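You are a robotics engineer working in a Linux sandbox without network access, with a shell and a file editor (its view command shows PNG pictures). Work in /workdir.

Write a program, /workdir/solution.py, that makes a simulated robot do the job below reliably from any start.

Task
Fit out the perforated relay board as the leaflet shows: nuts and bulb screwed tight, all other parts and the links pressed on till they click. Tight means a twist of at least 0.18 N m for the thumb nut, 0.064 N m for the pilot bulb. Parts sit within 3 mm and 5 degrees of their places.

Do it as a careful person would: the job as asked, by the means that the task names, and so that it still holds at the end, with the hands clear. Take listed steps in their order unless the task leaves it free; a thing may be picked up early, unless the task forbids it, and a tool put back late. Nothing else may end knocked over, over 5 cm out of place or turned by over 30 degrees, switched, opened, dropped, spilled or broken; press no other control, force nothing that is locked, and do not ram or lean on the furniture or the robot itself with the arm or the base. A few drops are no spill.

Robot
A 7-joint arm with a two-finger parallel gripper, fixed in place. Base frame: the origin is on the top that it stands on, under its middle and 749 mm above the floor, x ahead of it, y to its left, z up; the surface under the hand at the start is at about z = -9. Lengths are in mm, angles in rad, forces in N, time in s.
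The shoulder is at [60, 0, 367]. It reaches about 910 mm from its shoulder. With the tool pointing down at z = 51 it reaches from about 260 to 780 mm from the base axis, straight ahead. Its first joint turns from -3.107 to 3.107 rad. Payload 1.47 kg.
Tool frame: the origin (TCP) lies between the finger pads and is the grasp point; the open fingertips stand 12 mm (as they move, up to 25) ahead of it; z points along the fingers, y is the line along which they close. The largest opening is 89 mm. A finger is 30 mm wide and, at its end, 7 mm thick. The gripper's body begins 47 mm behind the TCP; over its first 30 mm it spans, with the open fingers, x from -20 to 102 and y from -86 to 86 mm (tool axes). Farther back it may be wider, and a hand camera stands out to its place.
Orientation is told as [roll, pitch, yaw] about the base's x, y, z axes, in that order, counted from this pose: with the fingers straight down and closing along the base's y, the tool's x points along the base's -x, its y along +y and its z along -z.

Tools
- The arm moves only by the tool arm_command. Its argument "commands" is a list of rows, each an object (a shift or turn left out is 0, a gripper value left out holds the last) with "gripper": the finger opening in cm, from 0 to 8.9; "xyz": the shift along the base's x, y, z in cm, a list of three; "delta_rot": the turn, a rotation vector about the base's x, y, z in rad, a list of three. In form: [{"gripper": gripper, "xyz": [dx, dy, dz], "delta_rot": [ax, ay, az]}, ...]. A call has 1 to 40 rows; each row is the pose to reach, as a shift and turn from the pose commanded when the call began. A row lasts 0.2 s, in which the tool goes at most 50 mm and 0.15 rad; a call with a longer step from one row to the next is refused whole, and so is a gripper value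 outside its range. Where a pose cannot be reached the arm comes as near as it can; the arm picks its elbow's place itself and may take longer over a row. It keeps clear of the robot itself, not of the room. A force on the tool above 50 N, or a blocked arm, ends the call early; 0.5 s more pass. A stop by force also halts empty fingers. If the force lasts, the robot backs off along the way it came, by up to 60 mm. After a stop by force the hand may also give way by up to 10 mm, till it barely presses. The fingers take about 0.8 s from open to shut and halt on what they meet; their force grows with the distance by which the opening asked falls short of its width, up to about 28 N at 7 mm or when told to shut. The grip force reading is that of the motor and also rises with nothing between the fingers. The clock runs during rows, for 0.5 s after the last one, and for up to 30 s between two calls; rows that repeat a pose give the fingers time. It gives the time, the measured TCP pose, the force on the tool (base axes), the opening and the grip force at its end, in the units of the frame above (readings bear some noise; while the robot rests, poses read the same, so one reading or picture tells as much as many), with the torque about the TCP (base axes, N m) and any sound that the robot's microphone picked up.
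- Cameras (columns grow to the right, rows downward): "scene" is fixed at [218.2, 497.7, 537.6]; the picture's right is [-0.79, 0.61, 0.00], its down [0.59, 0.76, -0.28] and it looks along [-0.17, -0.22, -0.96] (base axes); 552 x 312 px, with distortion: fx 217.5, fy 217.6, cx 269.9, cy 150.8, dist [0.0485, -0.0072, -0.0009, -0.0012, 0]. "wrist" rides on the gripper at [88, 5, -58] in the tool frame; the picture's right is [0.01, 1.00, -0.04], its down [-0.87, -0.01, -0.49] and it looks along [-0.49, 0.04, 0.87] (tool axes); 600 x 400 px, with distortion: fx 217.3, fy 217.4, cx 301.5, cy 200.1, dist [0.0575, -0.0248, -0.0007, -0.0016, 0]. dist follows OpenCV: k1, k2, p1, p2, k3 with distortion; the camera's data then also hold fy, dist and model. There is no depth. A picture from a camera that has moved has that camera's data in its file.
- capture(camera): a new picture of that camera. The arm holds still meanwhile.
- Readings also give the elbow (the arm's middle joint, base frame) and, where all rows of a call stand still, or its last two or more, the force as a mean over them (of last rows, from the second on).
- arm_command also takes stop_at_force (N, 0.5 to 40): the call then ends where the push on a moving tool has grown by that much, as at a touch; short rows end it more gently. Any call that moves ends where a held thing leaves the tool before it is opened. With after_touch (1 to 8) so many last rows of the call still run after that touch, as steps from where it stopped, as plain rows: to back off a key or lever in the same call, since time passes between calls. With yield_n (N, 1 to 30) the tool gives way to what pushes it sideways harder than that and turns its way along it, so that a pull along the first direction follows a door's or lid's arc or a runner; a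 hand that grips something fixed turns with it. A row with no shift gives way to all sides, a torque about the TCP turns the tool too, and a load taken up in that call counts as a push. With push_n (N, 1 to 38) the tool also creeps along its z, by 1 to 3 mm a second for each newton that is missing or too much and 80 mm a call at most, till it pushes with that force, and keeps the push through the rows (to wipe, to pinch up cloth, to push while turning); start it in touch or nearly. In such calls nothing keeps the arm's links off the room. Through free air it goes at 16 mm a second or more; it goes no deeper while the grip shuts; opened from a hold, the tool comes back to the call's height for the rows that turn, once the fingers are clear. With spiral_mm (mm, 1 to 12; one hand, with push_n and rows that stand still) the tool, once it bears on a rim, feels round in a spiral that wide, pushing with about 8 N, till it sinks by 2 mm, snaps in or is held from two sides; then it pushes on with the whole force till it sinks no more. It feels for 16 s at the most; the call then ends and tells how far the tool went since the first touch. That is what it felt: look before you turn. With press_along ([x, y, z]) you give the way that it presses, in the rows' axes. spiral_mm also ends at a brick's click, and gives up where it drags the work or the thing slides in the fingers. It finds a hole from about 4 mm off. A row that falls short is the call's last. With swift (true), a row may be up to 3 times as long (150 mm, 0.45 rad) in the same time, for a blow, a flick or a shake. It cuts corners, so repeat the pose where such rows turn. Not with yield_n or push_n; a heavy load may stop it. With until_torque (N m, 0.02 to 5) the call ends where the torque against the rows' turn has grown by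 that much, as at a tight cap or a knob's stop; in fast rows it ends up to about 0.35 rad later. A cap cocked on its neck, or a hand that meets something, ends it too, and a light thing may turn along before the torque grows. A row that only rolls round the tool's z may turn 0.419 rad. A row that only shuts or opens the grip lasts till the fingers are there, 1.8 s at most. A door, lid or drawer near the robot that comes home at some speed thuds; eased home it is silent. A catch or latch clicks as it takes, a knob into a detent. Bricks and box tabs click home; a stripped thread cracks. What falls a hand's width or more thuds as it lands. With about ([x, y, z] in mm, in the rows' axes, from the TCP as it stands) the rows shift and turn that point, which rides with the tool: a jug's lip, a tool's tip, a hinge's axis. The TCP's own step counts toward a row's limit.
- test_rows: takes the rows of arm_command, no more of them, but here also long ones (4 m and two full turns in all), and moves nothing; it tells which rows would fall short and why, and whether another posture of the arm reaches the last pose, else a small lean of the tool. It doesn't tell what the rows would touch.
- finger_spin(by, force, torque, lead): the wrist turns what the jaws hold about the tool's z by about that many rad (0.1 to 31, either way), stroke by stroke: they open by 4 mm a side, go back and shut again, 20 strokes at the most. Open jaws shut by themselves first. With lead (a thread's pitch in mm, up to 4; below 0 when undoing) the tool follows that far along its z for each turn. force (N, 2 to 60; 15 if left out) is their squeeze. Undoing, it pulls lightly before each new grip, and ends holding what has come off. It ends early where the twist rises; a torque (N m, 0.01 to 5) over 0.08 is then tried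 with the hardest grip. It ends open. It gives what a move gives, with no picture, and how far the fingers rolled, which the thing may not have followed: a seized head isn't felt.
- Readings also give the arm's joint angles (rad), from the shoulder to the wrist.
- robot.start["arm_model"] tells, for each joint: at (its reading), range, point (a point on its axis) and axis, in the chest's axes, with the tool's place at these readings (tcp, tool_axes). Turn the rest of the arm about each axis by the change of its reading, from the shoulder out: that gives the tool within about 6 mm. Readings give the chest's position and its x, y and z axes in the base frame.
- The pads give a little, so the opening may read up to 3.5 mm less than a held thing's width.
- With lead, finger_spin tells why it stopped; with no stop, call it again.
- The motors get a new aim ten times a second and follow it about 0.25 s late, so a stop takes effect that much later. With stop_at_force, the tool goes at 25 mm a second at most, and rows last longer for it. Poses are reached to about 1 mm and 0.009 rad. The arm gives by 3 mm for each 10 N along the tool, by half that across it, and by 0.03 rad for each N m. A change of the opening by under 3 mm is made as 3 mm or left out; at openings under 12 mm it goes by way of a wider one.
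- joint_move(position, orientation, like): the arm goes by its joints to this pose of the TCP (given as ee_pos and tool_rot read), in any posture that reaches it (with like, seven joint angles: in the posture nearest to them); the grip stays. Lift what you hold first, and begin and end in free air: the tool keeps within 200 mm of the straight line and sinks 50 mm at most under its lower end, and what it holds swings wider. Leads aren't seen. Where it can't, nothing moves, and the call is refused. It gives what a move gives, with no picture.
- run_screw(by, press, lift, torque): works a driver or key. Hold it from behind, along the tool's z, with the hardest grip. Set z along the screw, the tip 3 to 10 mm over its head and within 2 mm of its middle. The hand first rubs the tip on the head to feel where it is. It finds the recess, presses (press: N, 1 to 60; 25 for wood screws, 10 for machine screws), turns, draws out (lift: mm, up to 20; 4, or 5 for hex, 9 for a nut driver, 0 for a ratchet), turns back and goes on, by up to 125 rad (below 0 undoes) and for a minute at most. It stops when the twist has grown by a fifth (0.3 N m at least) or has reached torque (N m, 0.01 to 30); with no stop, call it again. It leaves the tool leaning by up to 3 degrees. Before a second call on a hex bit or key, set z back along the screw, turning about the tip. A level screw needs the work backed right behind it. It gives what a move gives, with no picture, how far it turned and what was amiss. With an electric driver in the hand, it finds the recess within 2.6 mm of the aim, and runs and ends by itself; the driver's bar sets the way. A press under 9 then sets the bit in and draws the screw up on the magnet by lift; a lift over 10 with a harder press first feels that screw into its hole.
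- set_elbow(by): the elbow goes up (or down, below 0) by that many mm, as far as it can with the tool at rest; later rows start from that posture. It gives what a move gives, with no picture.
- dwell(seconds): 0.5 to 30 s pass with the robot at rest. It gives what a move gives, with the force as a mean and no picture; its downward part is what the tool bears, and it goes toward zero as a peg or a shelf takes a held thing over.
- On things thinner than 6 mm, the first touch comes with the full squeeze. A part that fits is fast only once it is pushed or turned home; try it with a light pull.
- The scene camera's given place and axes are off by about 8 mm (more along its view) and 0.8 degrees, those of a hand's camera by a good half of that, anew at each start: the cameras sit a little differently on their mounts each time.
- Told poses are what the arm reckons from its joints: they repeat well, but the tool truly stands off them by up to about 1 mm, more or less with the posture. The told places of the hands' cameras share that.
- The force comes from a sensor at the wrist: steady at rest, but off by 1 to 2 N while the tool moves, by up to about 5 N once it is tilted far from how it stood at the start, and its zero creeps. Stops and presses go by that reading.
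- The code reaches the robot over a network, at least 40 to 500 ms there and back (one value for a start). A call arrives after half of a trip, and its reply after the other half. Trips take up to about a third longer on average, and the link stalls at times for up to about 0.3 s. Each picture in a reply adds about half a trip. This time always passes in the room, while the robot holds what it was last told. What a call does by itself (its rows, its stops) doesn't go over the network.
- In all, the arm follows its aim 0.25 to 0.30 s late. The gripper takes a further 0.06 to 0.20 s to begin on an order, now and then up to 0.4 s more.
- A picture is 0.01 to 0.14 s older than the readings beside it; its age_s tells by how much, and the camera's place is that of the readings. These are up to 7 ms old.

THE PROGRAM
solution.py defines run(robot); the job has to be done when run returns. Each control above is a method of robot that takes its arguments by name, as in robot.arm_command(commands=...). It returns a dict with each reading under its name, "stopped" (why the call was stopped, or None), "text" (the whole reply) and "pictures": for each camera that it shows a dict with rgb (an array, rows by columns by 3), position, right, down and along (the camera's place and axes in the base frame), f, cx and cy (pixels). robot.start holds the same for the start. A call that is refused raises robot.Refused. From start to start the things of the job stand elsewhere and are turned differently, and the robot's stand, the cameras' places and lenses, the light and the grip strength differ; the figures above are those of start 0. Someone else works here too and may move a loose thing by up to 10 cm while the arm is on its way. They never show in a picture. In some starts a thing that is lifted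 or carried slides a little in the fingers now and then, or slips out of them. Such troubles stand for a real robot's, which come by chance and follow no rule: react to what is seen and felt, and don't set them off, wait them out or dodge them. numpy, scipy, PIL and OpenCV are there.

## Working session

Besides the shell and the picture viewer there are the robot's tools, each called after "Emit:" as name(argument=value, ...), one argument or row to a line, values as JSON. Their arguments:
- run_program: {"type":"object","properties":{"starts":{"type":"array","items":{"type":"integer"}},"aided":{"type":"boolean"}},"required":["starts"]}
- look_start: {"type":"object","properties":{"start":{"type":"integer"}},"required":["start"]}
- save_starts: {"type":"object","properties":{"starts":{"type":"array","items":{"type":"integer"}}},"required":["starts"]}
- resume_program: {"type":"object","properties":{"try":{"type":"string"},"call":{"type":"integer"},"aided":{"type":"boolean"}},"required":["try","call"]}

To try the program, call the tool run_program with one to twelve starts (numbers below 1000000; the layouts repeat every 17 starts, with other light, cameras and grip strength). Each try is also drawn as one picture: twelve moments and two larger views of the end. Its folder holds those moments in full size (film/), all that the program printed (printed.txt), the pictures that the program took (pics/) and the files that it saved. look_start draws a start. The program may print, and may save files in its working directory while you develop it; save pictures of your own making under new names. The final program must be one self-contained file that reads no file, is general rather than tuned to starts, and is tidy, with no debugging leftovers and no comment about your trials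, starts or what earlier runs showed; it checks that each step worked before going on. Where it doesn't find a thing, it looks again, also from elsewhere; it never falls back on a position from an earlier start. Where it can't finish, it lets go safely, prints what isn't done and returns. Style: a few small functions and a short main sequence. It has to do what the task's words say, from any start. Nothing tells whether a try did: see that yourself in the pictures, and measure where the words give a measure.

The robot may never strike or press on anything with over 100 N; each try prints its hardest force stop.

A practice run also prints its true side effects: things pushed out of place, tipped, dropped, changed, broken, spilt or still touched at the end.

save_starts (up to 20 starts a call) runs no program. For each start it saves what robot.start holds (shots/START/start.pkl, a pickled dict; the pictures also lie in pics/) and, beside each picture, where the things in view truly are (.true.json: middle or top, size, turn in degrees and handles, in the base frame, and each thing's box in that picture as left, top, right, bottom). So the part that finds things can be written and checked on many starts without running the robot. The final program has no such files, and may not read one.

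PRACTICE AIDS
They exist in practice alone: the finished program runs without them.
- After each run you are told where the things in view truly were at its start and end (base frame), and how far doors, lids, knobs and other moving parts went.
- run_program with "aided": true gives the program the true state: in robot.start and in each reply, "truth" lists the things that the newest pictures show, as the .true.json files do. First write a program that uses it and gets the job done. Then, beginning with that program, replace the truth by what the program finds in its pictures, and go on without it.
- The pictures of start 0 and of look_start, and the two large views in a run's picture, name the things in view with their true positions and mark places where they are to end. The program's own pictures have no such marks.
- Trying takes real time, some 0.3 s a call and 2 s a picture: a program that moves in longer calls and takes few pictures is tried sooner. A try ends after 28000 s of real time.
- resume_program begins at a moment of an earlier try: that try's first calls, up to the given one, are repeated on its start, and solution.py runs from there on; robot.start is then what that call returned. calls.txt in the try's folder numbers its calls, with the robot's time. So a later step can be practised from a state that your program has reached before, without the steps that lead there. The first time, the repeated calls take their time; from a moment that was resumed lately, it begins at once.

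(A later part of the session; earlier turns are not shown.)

Emit:
run_program(
  starts=[122,123,124,125,126,127,128,129,130,131],
  aided=true,
)

```text
start 122: the program ran to its end; ended at 2349 s after 1131 calls; force stops 0; side effects: none; picture: runs/026_start122/film.png
truly, at the start (base frame, mm): mounting rail middle [330.0, 91.0, 7.0], turned 36.0 degrees; thumb nut middle [273.0, -41.0, 1.0], turned -22.0 degrees; thumb nut middle [310.0, -85.0, 1.0], turned -73.0 degrees; grey overload relay middle [221.0, 589.0, 34.0], turned -66.0 degrees; red dial cover middle [129.0, 688.0, -3.0], turned -31.0 degrees; blue terminal link middle [-23.0, 524.0, 19.0], turned -60.0 degrees; red terminal link middle [15.0, 459.0, 19.0], turned -60.0 degrees; blue overload relay middle [221.0, 487.0, 34.0], turned -43.0 degrees; white dial cover middle [24.0, 520.0, -3.0], turned -53.0 degrees; yellow terminal link middle [-4.0, 492.0, 19.0], turned -60.0 degrees; green terminal link middle [34.0, 427.0, 19.0], turned -60.0 degrees; blue terminal block middle [435.0, -79.0, 14.0], turned 124.0 degrees; green terminal block middle [414.0, -34.0, 14.0], turned 94.0 degrees; safety breaker middle [128.0, 419.0, 9.0], turned -66.0 degrees; surface switch middle [70.0, 478.0, 3.0], turned -72.0 degrees; fuse base middle [21.0, 609.0, 2.0], turned -40.0 degrees
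truly, at the end (base frame, mm): mounting rail middle [269.0, 282.0, 14.0], turned -60.0 degrees; thumb nut middle [336.0, 166.0, 18.0], turned -10.0 degrees; thumb nut middle [202.0, 397.0, 18.0], turned -6.0 degrees; grey overload relay middle [234.0, 358.0, 51.0], turned -60.0 degrees; red terminal link middle [203.0, 349.0, 59.0], turned -60.0 degrees; blue overload relay middle [269.0, 298.0, 51.0], turned -59.0 degrees; white dial cover middle [266.0, 311.0, 93.0], turned -144.0 degrees; yellow terminal link middle [258.0, 292.0, 98.0], turned -59.0 degrees; green terminal link middle [246.0, 275.0, 59.0], turned -59.0 degrees; grey terminal block middle [289.0, 248.0, 31.0], turned 121.0 degrees; blue terminal block middle [304.0, 222.0, 31.0], turned -60.0 degrees; green terminal block middle [319.0, 197.0, 31.0], turned 120.0 degrees; safety breaker middle [149.0, 264.0, 25.0], turned -60.0 degrees; surface switch middle [187.0, 199.0, 19.0], turned -60.0 degrees; fuse base middle [113.0, 326.0, 18.0], turned -60.0 degrees; fuse carrier middle [113.0, 326.0, 32.0], turned -60.0 degrees
All parts are fitted.

start 123: the program ran to its end; ended at 3325 s after 1695 calls; force stops 0; side effects: none; picture: runs/026_start123/film.png
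truly, at the start (base frame, mm): mounting rail middle [375.0, -249.0, 17.0], turned 10.0 degrees; grey overload relay middle [353.0, 180.0, 41.0], turned -85.0 degrees; red dial cover middle [404.0, 368.0, 3.0], turned -82.0 degrees; blue terminal link middle [173.0, 297.0, 25.0], turned -80.0 degrees; red terminal link middle [186.0, 222.0, 25.0], turned -80.0 degrees; blue overload relay middle [387.0, 284.0, 41.0], turned -101.0 degrees; white dial cover middle [332.0, 389.0, 3.0], turned -93.0 degrees; yellow terminal link middle [180.0, 259.0, 25.0], turned -80.0 degrees; green terminal link middle [193.0, 184.0, 25.0], turned -80.0 degrees; grey terminal block middle [342.0, -370.0, 20.0], turned 99.0 degrees; blue terminal block middle [330.0, -331.0, 20.0], turned 111.0 degrees; green terminal block middle [423.0, -448.0, 20.0], turned -118.0 degrees; safety breaker middle [253.0, 176.0, 15.0], turned -73.0 degrees; surface switch middle [439.0, -319.0, 9.0], turned -2.0 degrees; fuse base middle [190.0, 356.0, 8.0], turned -104.0 degrees; fuse carrier middle [456.0, -407.0, 21.0], turned -80.0 degrees
truly, at the end (base frame, mm): mounting rail middle [365.0, -33.0, 21.0], turned -80.0 degrees; thumb nut middle [342.0, 101.0, 24.0], turned 51.0 degrees; thumb nut middle [388.0, -166.0, 24.0], turned -153.0 degrees; grey overload relay middle [358.0, 52.0, 58.0], turned -80.0 degrees; red dial cover middle [359.0, 65.0, 101.0], turned -108.0 degrees; blue terminal link middle [345.0, 49.0, 106.0], turned -78.0 degrees; red terminal link middle [325.0, 54.0, 67.0], turned -79.0 degrees; blue overload relay middle [370.0, -17.0, 58.0], turned -80.0 degrees; white dial cover middle [371.0, -4.0, 101.0], turned -144.0 degrees; yellow terminal link middle [357.0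, -20.0, 106.0], turned -79.0 degrees; green terminal link middle [340.0, -31.0, 66.0], turned -79.0 degrees; grey terminal block middle [371.0, -72.0, 37.0], turned 101.0 degrees; blue terminal block middle [377.0, -102.0, 37.0], turned 100.0 degrees; green terminal block middle [382.0, -131.0, 37.0], turned -80.0 degrees; safety breaker middle [244.0, -6.0, 32.0], turned -80.0 degrees; surface switch middle [257.0, -82.0, 25.0], turned -80.0 degrees
All parts are fitted.

start 124: the program ran to its end; ended at 5141 s after 2441 calls; force stops 1, the hardest at 59 N; side effects: none; picture: runs/026_start124/film.png
truly, at the start (base frame, mm): mounting rail middle [289.0, -512.0, 10.0], turned -3.0 degrees; thumb nut middle [91.0, -572.0, 0.0], turned -106.0 degrees; thumb nut middle [104.0, -639.0, 0.0], turned -81.0 degrees; grey overload relay middle [412.0, 17.0, 36.0], turned -62.0 degrees; red dial cover middle [393.0, 115.0, -3.0], turned -94.0 degrees; blue terminal link middle [212.0, 28.0, 20.0], turned -93.0 degrees; red terminal link middle [210.0, -13.0, 20.0], turned -93.0 degrees; blue overload relay middle [422.0, -72.0, 36.0], turned -83.0 degrees; white dial cover middle [486.0, 84.0, -3.0], turned -102.0 degrees; yellow terminal link middle [214.0, 68.0, 20.0], turned -93.0 degrees; green terminal link middle [208.0, -53.0, 20.0], turned -93.0 degrees; grey terminal block middle [276.0, -639.0, 15.0], turned 93.0 degrees; blue terminal block middle [159.0, -690.0, 15.0], turned 77.0 degrees; green terminal block middle [239.0, -594.0, 15.0], turned -78.0 degrees; safety breaker middle [354.0, -617.0, 10.0], turned 162.0 degrees; surface switch middle [291.0, 5.0, 3.0], turned -119.0 degrees
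truly, at the end (base frame, mm): mounting rail middle [331.0, -299.0, 15.0], turned -93.0 degrees; thumb nut middle [338.0, -156.0, 19.0], turned -169.0 degrees; thumb nut middle [323.0, -442.0, 19.0], turned -179.0 degrees; grey overload relay middle [344.0, -211.0, 54.0], turned -93.0 degrees; red dial cover middle [349.0, -197.0, 100.0], turned -121.0 degrees; blue overload relay middle [340.0, -285.0, 54.0], turned -93.0 degrees; white dial cover middle [345.0, -271.0, 100.0], turned -124.0 degrees; yellow terminal link middle [326.0, -284.0, 105.0], turned -92.0 degrees; grey terminal block middle [329.0, -342.0, 33.0], turned 87.0 degrees; blue terminal block middle [327.0, -373.0, 33.0], turned 87.0 degrees; green terminal block middle [325.0, -405.0, 33.0], turned -93.0 degrees; safety breaker middle [212.0, -244.0, 27.0], turned -93.0 degrees; surface switch middle [208.0, -324.0, 20.0], turned -93.0 degrees; fuse base middle [438.0, 141.0, 2.0], turned -25.0 degrees; fuse carrier middle [332.0, -684.0, 16.0], turned -93.0 degrees; batten lampholder middle [204.0, -409.0, 25.0], turned -93.0 degrees
Not done: fuse base, fuse carrier

start 125: the program ran to its end; ended at 3815 s after 1863 calls; force stops 0; side effects: none; picture: runs/026_start125/film.png
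truly, at the start (base frame, mm): mounting rail middle [283.0, -459.0, 14.0], turned -19.0 degrees; thumb nut middle [88.0, -408.0, 4.0], turned -118.0 degrees; thumb nut middle [134.0, -573.0, 4.0], turned -100.0 degrees; grey overload relay middle [444.0, 42.0, 37.0], turned 98.0 degrees; red dial cover middle [359.0, 142.0, 1.0], turned -117.0 degrees; blue overload relay middle [420.0, -54.0, 37.0], turned 107.0 degrees; white dial cover middle [489.0, 105.0, 1.0], turned -116.0 degrees; grey terminal block middle [100.0, -496.0, 17.0], turned -101.0 degrees; blue terminal block middle [254.0, -518.0, 17.0], turned -133.0 degrees; green terminal block middle [187.0, -658.0, 17.0], turned -142.0 degrees; safety breaker middle [287.0, -31.0, 12.0], turned -86.0 degrees; surface switch middle [354.0, 66.0, 6.0], turned -103.0 degrees; fuse base middle [193.0, -582.0, 5.0], turned 172.0 degrees; fuse carrier middle [308.0, -629.0, 18.0], turned -97.0 degrees; batten lampholder middle [314.0, 147.0, 11.0], turned -103.0 degrees; pilot bulb middle [360.0, -636.0, 28.0], turned -97.0 degrees
truly, at the end (base frame, mm): mounting rail middle [326.0, -243.0, 17.0], turned -97.0 degrees; thumb nut middle [310.0, -374.0, 21.0], turned -37.0 degrees; grey overload relay middle [344.0, -163.0, 53.0], turned -97.0 degrees; red dial cover middle [349.0, -151.0, 95.0], turned -108.0 degrees; blue terminal link middle [331.0, -161.0, 100.0], turned -95.0 degrees; red terminal link middle [314.0, -151.0, 62.0], turned 83.0 degrees; blue overload relay middle [335.0, -231.0, 53.0], turned -97.0 degrees; white dial cover middle [341.0, -218.0, 95.0], turned -137.0 degrees; yellow terminal link middle [323.0, -229.0, 100.0], turned 83.0 degrees; green terminal link middle [303.0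, -234.0, 62.0], turned -98.0 degrees; grey terminal block middle [321.0, -282.0, 33.0], turned -96.0 degrees; blue terminal block middle [318.0, -311.0, 33.0], turned -96.0 degrees; green terminal block middle [314.0, -340.0, 33.0], turned 84.0 degrees; safety breaker middle [221.0, -186.0, 28.0], turned -97.0 degrees; surface switch middle [212.0, -259.0, 22.0], turned -97.0 degrees; batten lampholder middle [203.0, -337.0, 26.0], turned -97.0 degrees
Not done: fuse carrier

start 126: the program ran to its end; ended at 3014 s after 1555 calls; force stops 0; side effects: none; picture: runs/026_start126/film.png
truly, at the start (base frame, mm): mounting rail middle [142.0, -378.0, 14.0], turned -39.0 degrees; thumb nut middle [-1.0, -411.0, 4.0], turned -148.0 degrees; grey overload relay middle [491.0, -34.0, 38.0], turned 48.0 degrees; red dial cover middle [552.0, 31.0, 1.0], turned -101.0 degrees; blue terminal link middle [417.0, 135.0, 23.0], turned -129.0 degrees; red terminal link middle [369.0, 75.0, 23.0], turned -129.0 degrees; blue overload relay middle [463.0, -105.0, 38.0], turned 51.0 degrees; white dial cover middle [521.0, 143.0, 1.0], turned -174.0 degrees; yellow terminal link middle [393.0, 105.0, 23.0], turned -129.0 degrees; green terminal link middle [346.0, 46.0, 23.0], turned -129.0 degrees; grey terminal block middle [93.0, -402.0, 18.0], turned -148.0 degrees; blue terminal block middle [65.0, -453.0, 18.0], turned -105.0 degrees; safety breaker middle [408.0, 22.0, 13.0], turned -105.0 degrees; surface switch middle [348.0, -15.0, 6.0], turned -120.0 degrees; fuse base middle [473.0, 75.0, 6.0], turned -131.0 degrees; fuse carrier middle [77.0, -544.0, 19.0], turned -129.0 degrees
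truly, at the end (base frame, mm): mounting rail middle [297.0, -226.0, 18.0], turned -128.0 degrees; thumb nut middle [213.0, -332.0, 22.0], turned 141.0 degrees; thumb nut middle [381.0, -121.0, 22.0], turned -138.0 degrees; grey overload relay middle [355.0, -165.0, 55.0], turned -129.0 degrees; red dial cover middle [367.0, -157.0, 98.0], turned -77.0 degrees; blue terminal link middle [345.0, -157.0, 103.0], turned -129.0 degrees; red terminal link middle [336.0, -139.0, 64.0], turned -129.0 degrees; blue overload relay middle [312.0, -220.0, 55.0], turned -129.0 degrees; white dial cover middle [324.0, -212.0, 98.0], turned 123.0 degrees; yellow terminal link middle [302.0, -212.0, 103.0], turned -128.0 degrees; green terminal link middle [283.0, -206.0, 64.0], turned 52.0 degrees; grey terminal block middle [272.0, -257.0, 35.0], turned -128.0 degrees; blue terminal block middle [254.0, -281.0, 35.0], turned -128.0 degrees; green terminal block middle [235.0, -304.0, 35.0], turned -128.0 degrees; safety breaker middle [237.0, -120.0, 29.0], turned -129.0 degrees; surface switch middle [189.0, -179.0, 22.0], turned -128.0 degrees
All parts are fitted.

start 127: the program ran to its end; ended at 2881 s after 1583 calls; force stops 0; side effects: none; picture: runs/026_start127/film.png
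truly, at the start (base frame, mm): mounting rail middle [407.0, -326.0, 11.0], turned 25.0 degrees; grey overload relay middle [398.0, 207.0, 36.0], turned 118.0 degrees; red dial cover middle [214.0, 250.0, -2.0], turned -69.0 degrees; blue overload relay middle [420.0, 136.0, 36.0], turned 103.0 degrees; white dial cover middle [500.0, 268.0, -2.0], turned -76.0 degrees; grey terminal block middle [464.0, -364.0, 15.0], turned -81.0 degrees; blue terminal block middle [437.0, -439.0, 15.0], turned 94.0 degrees; green terminal block middle [393.0, -404.0, 15.0], turned 94.0 degrees; safety breaker middle [308.0, 118.0, 10.0], turned -68.0 degrees; surface switch middle [305.0, 243.0, 4.0], turned -103.0 degrees; fuse base middle [256.0, 314.0, 3.0], turned -58.0 degrees; fuse carrier middle [523.0, -463.0, 16.0], turned -76.0 degrees; batten lampholder middle [559.0, -354.0, 9.0], turned -69.0 degrees; pilot bulb middle [576.0, -450.0, 27.0], turned -76.0 degrees; relay board leaflet middle [611.0, -1.0, 122.0], turned -78.0 degrees
truly, at the end (base frame, mm): mounting rail middle [404.0, -96.0, 16.0], turned -76.0 degrees; thumb nut middle [437.0, -229.0, 19.0], turned -22.0 degrees; thumb nut middle [370.0, 36.0, 19.0], turned 147.0 degrees; grey overload relay middle [391.0, -12.0, 53.0], turned -76.0 degrees; red dial cover middle [391.0, 2.0, 96.0], turned 115.0 degrees; blue terminal link middle [378.0, -15.0, 101.0], turned -75.0 degrees; red terminal link middle [357.0, -12.0, 62.0], turned 104.0 degrees; blue overload relay middle [408.0, -81.0, 53.0], turned -76.0 degrees; white dial cover middle [409.0, -67.0, 96.0], turned -86.0 degrees; yellow terminal link middle [395.0, -84.0, 101.0], turned -76.0 degrees; green terminal link middle [379.0, -97.0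, 62.0], turned 104.0 degrees; grey terminal block middle [414.0, -136.0, 32.0], turned -76.0 degrees; blue terminal block middle [422.0, -165.0, 32.0], turned 105.0 degrees; green terminal block middle [429.0, -194.0, 32.0], turned 105.0 degrees; safety breaker middle [280.0, -80.0, 27.0], turned -76.0 degrees; surface switch middle [299.0, -154.0, 20.0], turned -76.0 degrees
All parts are fitted.

start 128: the program ran to its end; ended at 3548 s after 1404 calls; force stops 0; side effects: none; picture: runs/026_start128/film.png
truly, at the start (base frame, mm): mounting rail middle [307.0, -252.0, 12.0], turned -6.0 degrees; grey overload relay middle [507.0, 282.0, 35.0], turned -99.0 degrees; red dial cover middle [305.0, 382.0, -2.0], turned -84.0 degrees; blue terminal link middle [264.0, 326.0, 20.0], turned -94.0 degrees; blue overload relay middle [459.0, 192.0, 35.0], turned -98.0 degrees; white dial cover middle [368.0, 383.0, -2.0], turned -122.0 degrees; grey terminal block middle [271.0, -346.0, 15.0], turned 49.0 degrees; blue terminal block middle [320.0, -299.0, 15.0], turned 94.0 degrees; green terminal block middle [292.0, -438.0, 15.0], turned -40.0 degrees; safety breaker middle [324.0, 189.0, 10.0], turned -88.0 degrees; surface switch middle [314.0, 258.0, 4.0], turned -75.0 degrees; fuse base middle [409.0, 269.0, 3.0], turned -85.0 degrees; fuse carrier middle [372.0, -425.0, 16.0], turned -94.0 degrees; batten lampholder middle [433.0, -346.0, 9.0], turned -96.0 degrees; pilot bulb middle [426.0, -429.0, 27.0], turned -94.0 degrees; relay board leaflet middle [589.0, -18.0, 120.0], turned -95.0 degrees
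truly, at the end (base frame, mm): mounting rail middle [372.0, -40.0, 16.0], turned -94.0 degrees; thumb nut middle [381.0, 95.0, 19.0], turned -30.0 degrees; thumb nut middle [362.0, -174.0, 19.0], turned -118.0 degrees; grey overload relay middle [486.0, 140.0, 21.0], turned 14.0 degrees; red dial cover middle [305.0, 382.0, -2.0], turned -84.0 degrees; blue terminal link middle [264.0, 326.0, 20.0], turned -94.0 degrees; red terminal link middle [259.0, 250.0, 20.0], turned -93.0 degrees; blue overload relay middle [380.0, -27.0, 52.0], turned -94.0 degrees; white dial cover middle [385.0, -14.0, 95.0], turned -173.0 degrees; yellow terminal link middle [367.0, -26.0, 100.0], turned 86.0 degrees; green terminal link middle [348.0, -32.0, 61.0], turned -94.0 degrees; grey terminal block middle [369.0, -80.0, 32.0], turned 87.0 degrees; blue terminal block middle [367.0, -110.0, 32.0], turned 87.0 degrees; green terminal block middle [365.0, -140.0, 32.0], turned -94.0 degrees; safety breaker middle [261.0, 14.0, 26.0], turned -94.0 degrees; surface switch middle [256.0, -62.0, 20.0], turned -94.0 degrees
Not done: grey relay, red cover, blue link, red link

start 129: the program ran to its end; ended at 3859 s after 2183 calls; force stops 0; side effects: none; picture: runs/026_start129/film.png
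truly, at the start (base frame, mm): mounting rail middle [345.0, -512.0, 17.0], turned 4.0 degrees; thumb nut middle [462.0, 74.0, 7.0], turned -46.0 degrees; thumb nut middle [242.0, -616.0, 7.0], turned -128.0 degrees; grey overload relay middle [452.0, -92.0, 42.0], turned -92.0 degrees; red dial cover middle [107.0, -461.0, 4.0], turned -96.0 degrees; blue terminal link middle [237.0, 52.0, 27.0], turned -89.0 degrees; red terminal link middle [239.0, -28.0, 27.0], turned -89.0 degrees; blue overload relay middle [459.0, 15.0, 42.0], turned -106.0 degrees; white dial cover middle [414.0, 88.0, 4.0], turned -74.0 degrees; yellow terminal link middle [238.0, 12.0, 27.0], turned -89.0 degrees; green terminal link middle [240.0, -68.0, 27.0], turned -89.0 degrees; grey terminal block middle [303.0, -686.0, 21.0], turned -82.0 degrees; blue terminal block middle [376.0, -570.0, 21.0], turned -48.0 degrees; green terminal block middle [297.0, -614.0, 21.0], turned -87.0 degrees; safety breaker middle [337.0, -91.0, 16.0], turned -86.0 degrees; surface switch middle [347.0, 5.0, 9.0], turned -97.0 degrees
truly, at the end (base frame, mm): mounting rail middle [380.0, -305.0, 22.0], turned -89.0 degrees; thumb nut middle [383.0, -446.0, 26.0], turned 119.0 degrees; thumb nut middle [377.0, -163.0, 26.0], turned 165.0 degrees; grey overload relay middle [386.0, -217.0, 60.0], turned -88.0 degrees; red dial cover middle [390.0, -203.0, 105.0], turned -18.0 degrees; blue overload relay middle [388.0, -291.0, 60.0], turned -88.0 degrees; white dial cover middle [391.0, -277.0, 106.0], turned -85.0 degrees; yellow terminal link middle [122.0, -53.0, 0.0], turned 152.0 degrees; grey terminal block middle [381.0, -347.0, 39.0], turned -88.0 degrees; blue terminal block middle [382.0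, -379.0, 39.0], turned -88.0 degrees; green terminal block middle [382.0, -410.0, 39.0], turned -89.0 degrees; safety breaker middle [260.0, -259.0, 33.0], turned -89.0 degrees; surface switch middle [261.0, -339.0, 26.0], turned -89.0 degrees; fuse base middle [258.0, -184.0, 26.0], turned -89.0 degrees; fuse carrier middle [258.0, -184.0, 41.0], turned -89.0 degrees; batten lampholder middle [263.0, -423.0, 32.0], turned -89.0 degrees
Not done: yellow link, bulb

start 130: the program ran to its end; ended at 6170 s after 2500 calls; force stops 0; side effects: none; picture: runs/026_start130/film.png
truly, at the start (base frame, mm): mounting rail middle [331.0, -513.0, 14.0], turned 1.0 degrees; thumb nut middle [180.0, -566.0, 4.0], turned -84.0 degrees; thumb nut middle [275.0, -673.0, 4.0], turned -79.0 degrees; grey overload relay middle [404.0, -104.0, 38.0], turned -93.0 degrees; red dial cover middle [388.0, 94.0, 1.0], turned -73.0 degrees; blue terminal link middle [212.0, 57.0, 23.0], turned -89.0 degrees; red terminal link middle [214.0, -20.0, 23.0], turned -89.0 degrees; blue overload relay middle [443.0, 28.0, 38.0], turned -115.0 degrees; white dial cover middle [277.0, 141.0, 1.0], turned -78.0 degrees; yellow terminal link middle [213.0, 18.0, 23.0], turned -89.0 degrees; green terminal link middle [215.0, -58.0, 23.0], turned -89.0 degrees; grey terminal block middle [284.0, -569.0, 18.0], turned -117.0 degrees; blue terminal block middle [367.0, -602.0, 18.0], turned -85.0 degrees; green terminal block middle [336.0, -719.0, 18.0], turned -84.0 degrees; safety breaker middle [283.0, -90.0, 13.0], turned -100.0 degrees; surface switch middle [305.0, -15.0, 6.0], turned -145.0 degrees
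truly, at the end (base frame, mm): mounting rail middle [352.0, -298.0, 18.0], turned -89.0 degrees; thumb nut middle [356.0, -433.0, 22.0], turned -129.0 degrees; grey overload relay middle [358.0, -213.0, 55.0], turned -89.0 degrees; red dial cover middle [362.0, -200.0, 98.0], turned -82.0 degrees; blue overload relay middle [360.0, -284.0, 55.0], turned -89.0 degrees; white dial cover middle [363.0, -270.0, 98.0], turned -167.0 degrees; grey terminal block middle [321.0, -399.0, 24.0], turned 1.0 degrees; blue terminal block middle [354.0, -368.0, 35.0], turned -88.0 degrees; green terminal block middle [334.0, -721.0, 18.0], turned -83.0 degrees; safety breaker middle [237.0, -254.0, 29.0], turned -89.0 degrees; surface switch middle [239.0, -330.0, 23.0], turned -89.0 degrees; fuse base middle [236.0, -182.0, 22.0], turned 91.0 degrees; fuse carrier middle [236.0, -182.0, 36.0], turned -89.0 degrees; batten lampholder middle [241.0, -410.0, 28.0], turned -89.0 degrees; pilot bulb middle [241.0, -410.0, 54.0], turned -145.0 degrees; relay board leaflet middle [561.0, -244.0, 122.0], turned -89.0 degrees
Not done: grey block, green block

start 131: the program ran to its end; ended at 2993 s after 1366 calls; force stops 0; side effects: none; picture: runs/026_start131/film.png
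truly, at the start (base frame, mm): mounting rail middle [227.0, -287.0, 15.0], turned -30.0 degrees; grey overload relay middle [490.0, 60.0, 38.0], turned -126.0 degrees; red dial cover middle [591.0, 221.0, 2.0], turned -147.0 degrees; blue terminal link middle [423.0, 258.0, 23.0], turned -120.0 degrees; red terminal link middle [386.0, 194.0, 23.0], turned -120.0 degrees; blue overload relay middle [578.0, 144.0, 38.0], turned -137.0 degrees; white dial cover middle [663.0, 155.0, 2.0], turned -84.0 degrees; yellow terminal link middle [405.0, 226.0, 23.0], turned -120.0 degrees; green terminal link middle [367.0, 162.0, 23.0], turned -120.0 degrees; grey terminal block middle [194.0, -325.0, 19.0], turned -146.0 degrees; blue terminal block middle [138.0, -357.0, 19.0], turned -91.0 degrees; safety breaker middle [459.0, 201.0, 14.0], turned 142.0 degrees; surface switch middle [292.0, -419.0, 8.0], turned 147.0 degrees; fuse base middle [494.0, 277.0, 7.0], turned -132.0 degrees; fuse carrier middle [188.0, -462.0, 20.0], turned -120.0 degrees; batten lampholder middle [395.0, 95.0, 12.0], turned -125.0 degrees
truly, at the end (base frame, mm): mounting rail middle [357.0, -115.0, 19.0], turned -120.0 degrees; thumb nut middle [423.0, -1.0, 23.0], turned -44.0 degrees; thumb nut middle [291.0, -228.0, 23.0], turned -106.0 degrees; grey overload relay middle [405.0, -48.0, 55.0], turned -120.0 degrees; red dial cover middle [414.0, -39.0, 96.0], turned 160.0 degrees; blue terminal link middle [394.0, -42.0, 101.0], turned -120.0 degrees; red terminal link middle [382.0, -26.0, 63.0], turned -120.0 degrees; blue overload relay middle [371.0, -107.0, 55.0], turned -119.0 degrees; white dial cover middle [380.0, -98.0, 97.0], turned -133.0 degrees; yellow terminal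 link middle [360.0, -101.0, 101.0], turned -119.0 degrees; green terminal link middle [340.0, -98.0, 63.0], turned -119.0 degrees; grey terminal block middle [337.0, -148.0, 35.0], turned 60.0 degrees; blue terminal block middle [323.0, -174.0, 35.0], turned 60.0 degrees; green terminal block middle [308.0, -199.0, 35.0], turned -120.0 degrees; safety breaker middle [284.0, -20.0, 30.0], turned -120.0 degrees; surface switch middle [247.0, -84.0, 23.0], turned -120.0 degrees
All parts are fitted.
```

```bash
cd /workdir && python3 dev/drops.py 026 2>&1 | tail -50
```

```text
122 ok: nut lampholder | 
123 ok: rail block cover lampholder | left nut(ND) not seen in it*1,no way to hold*1 | right nut moved*1 | blue link(ND) not seen in it*1
124 ok: rail | !fuse base not get there *1,moved*5,not to be foun*2
125 ok: relay block block link link | !fuse carrier not in the fin*5,moved*2
126 ok: link switch carrier | grey relay(ND) not go on*1
127 ok: nut cover link breaker switch | 
128 ok: rail link | !grey relay no way to hold*7
129 ok: block block | !yellow link no way to hold*7 | !bulb not to be foun*7
130 ok: switch | blue relay slipped out of*1 | !grey block not to be foun*6,moved*1 | !green block(ND) not go on*8 | red link no way to hold*1
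131 ok: block switch | blue block slipped out of*1 | breaker slipped out of*1
{'rail': (3, 0), 'nut': (3, 0), 'relay': (2, 1), 'block': (7, 1), 'cover': (2, 0), 'link': (6, 1), 'base': (0, 1), 'breaker': (2, 0), 'switch': (4, 0), 'lampholder': (2, 0), 'bulb': (0, 1), 'carrier': (1, 1)}
```

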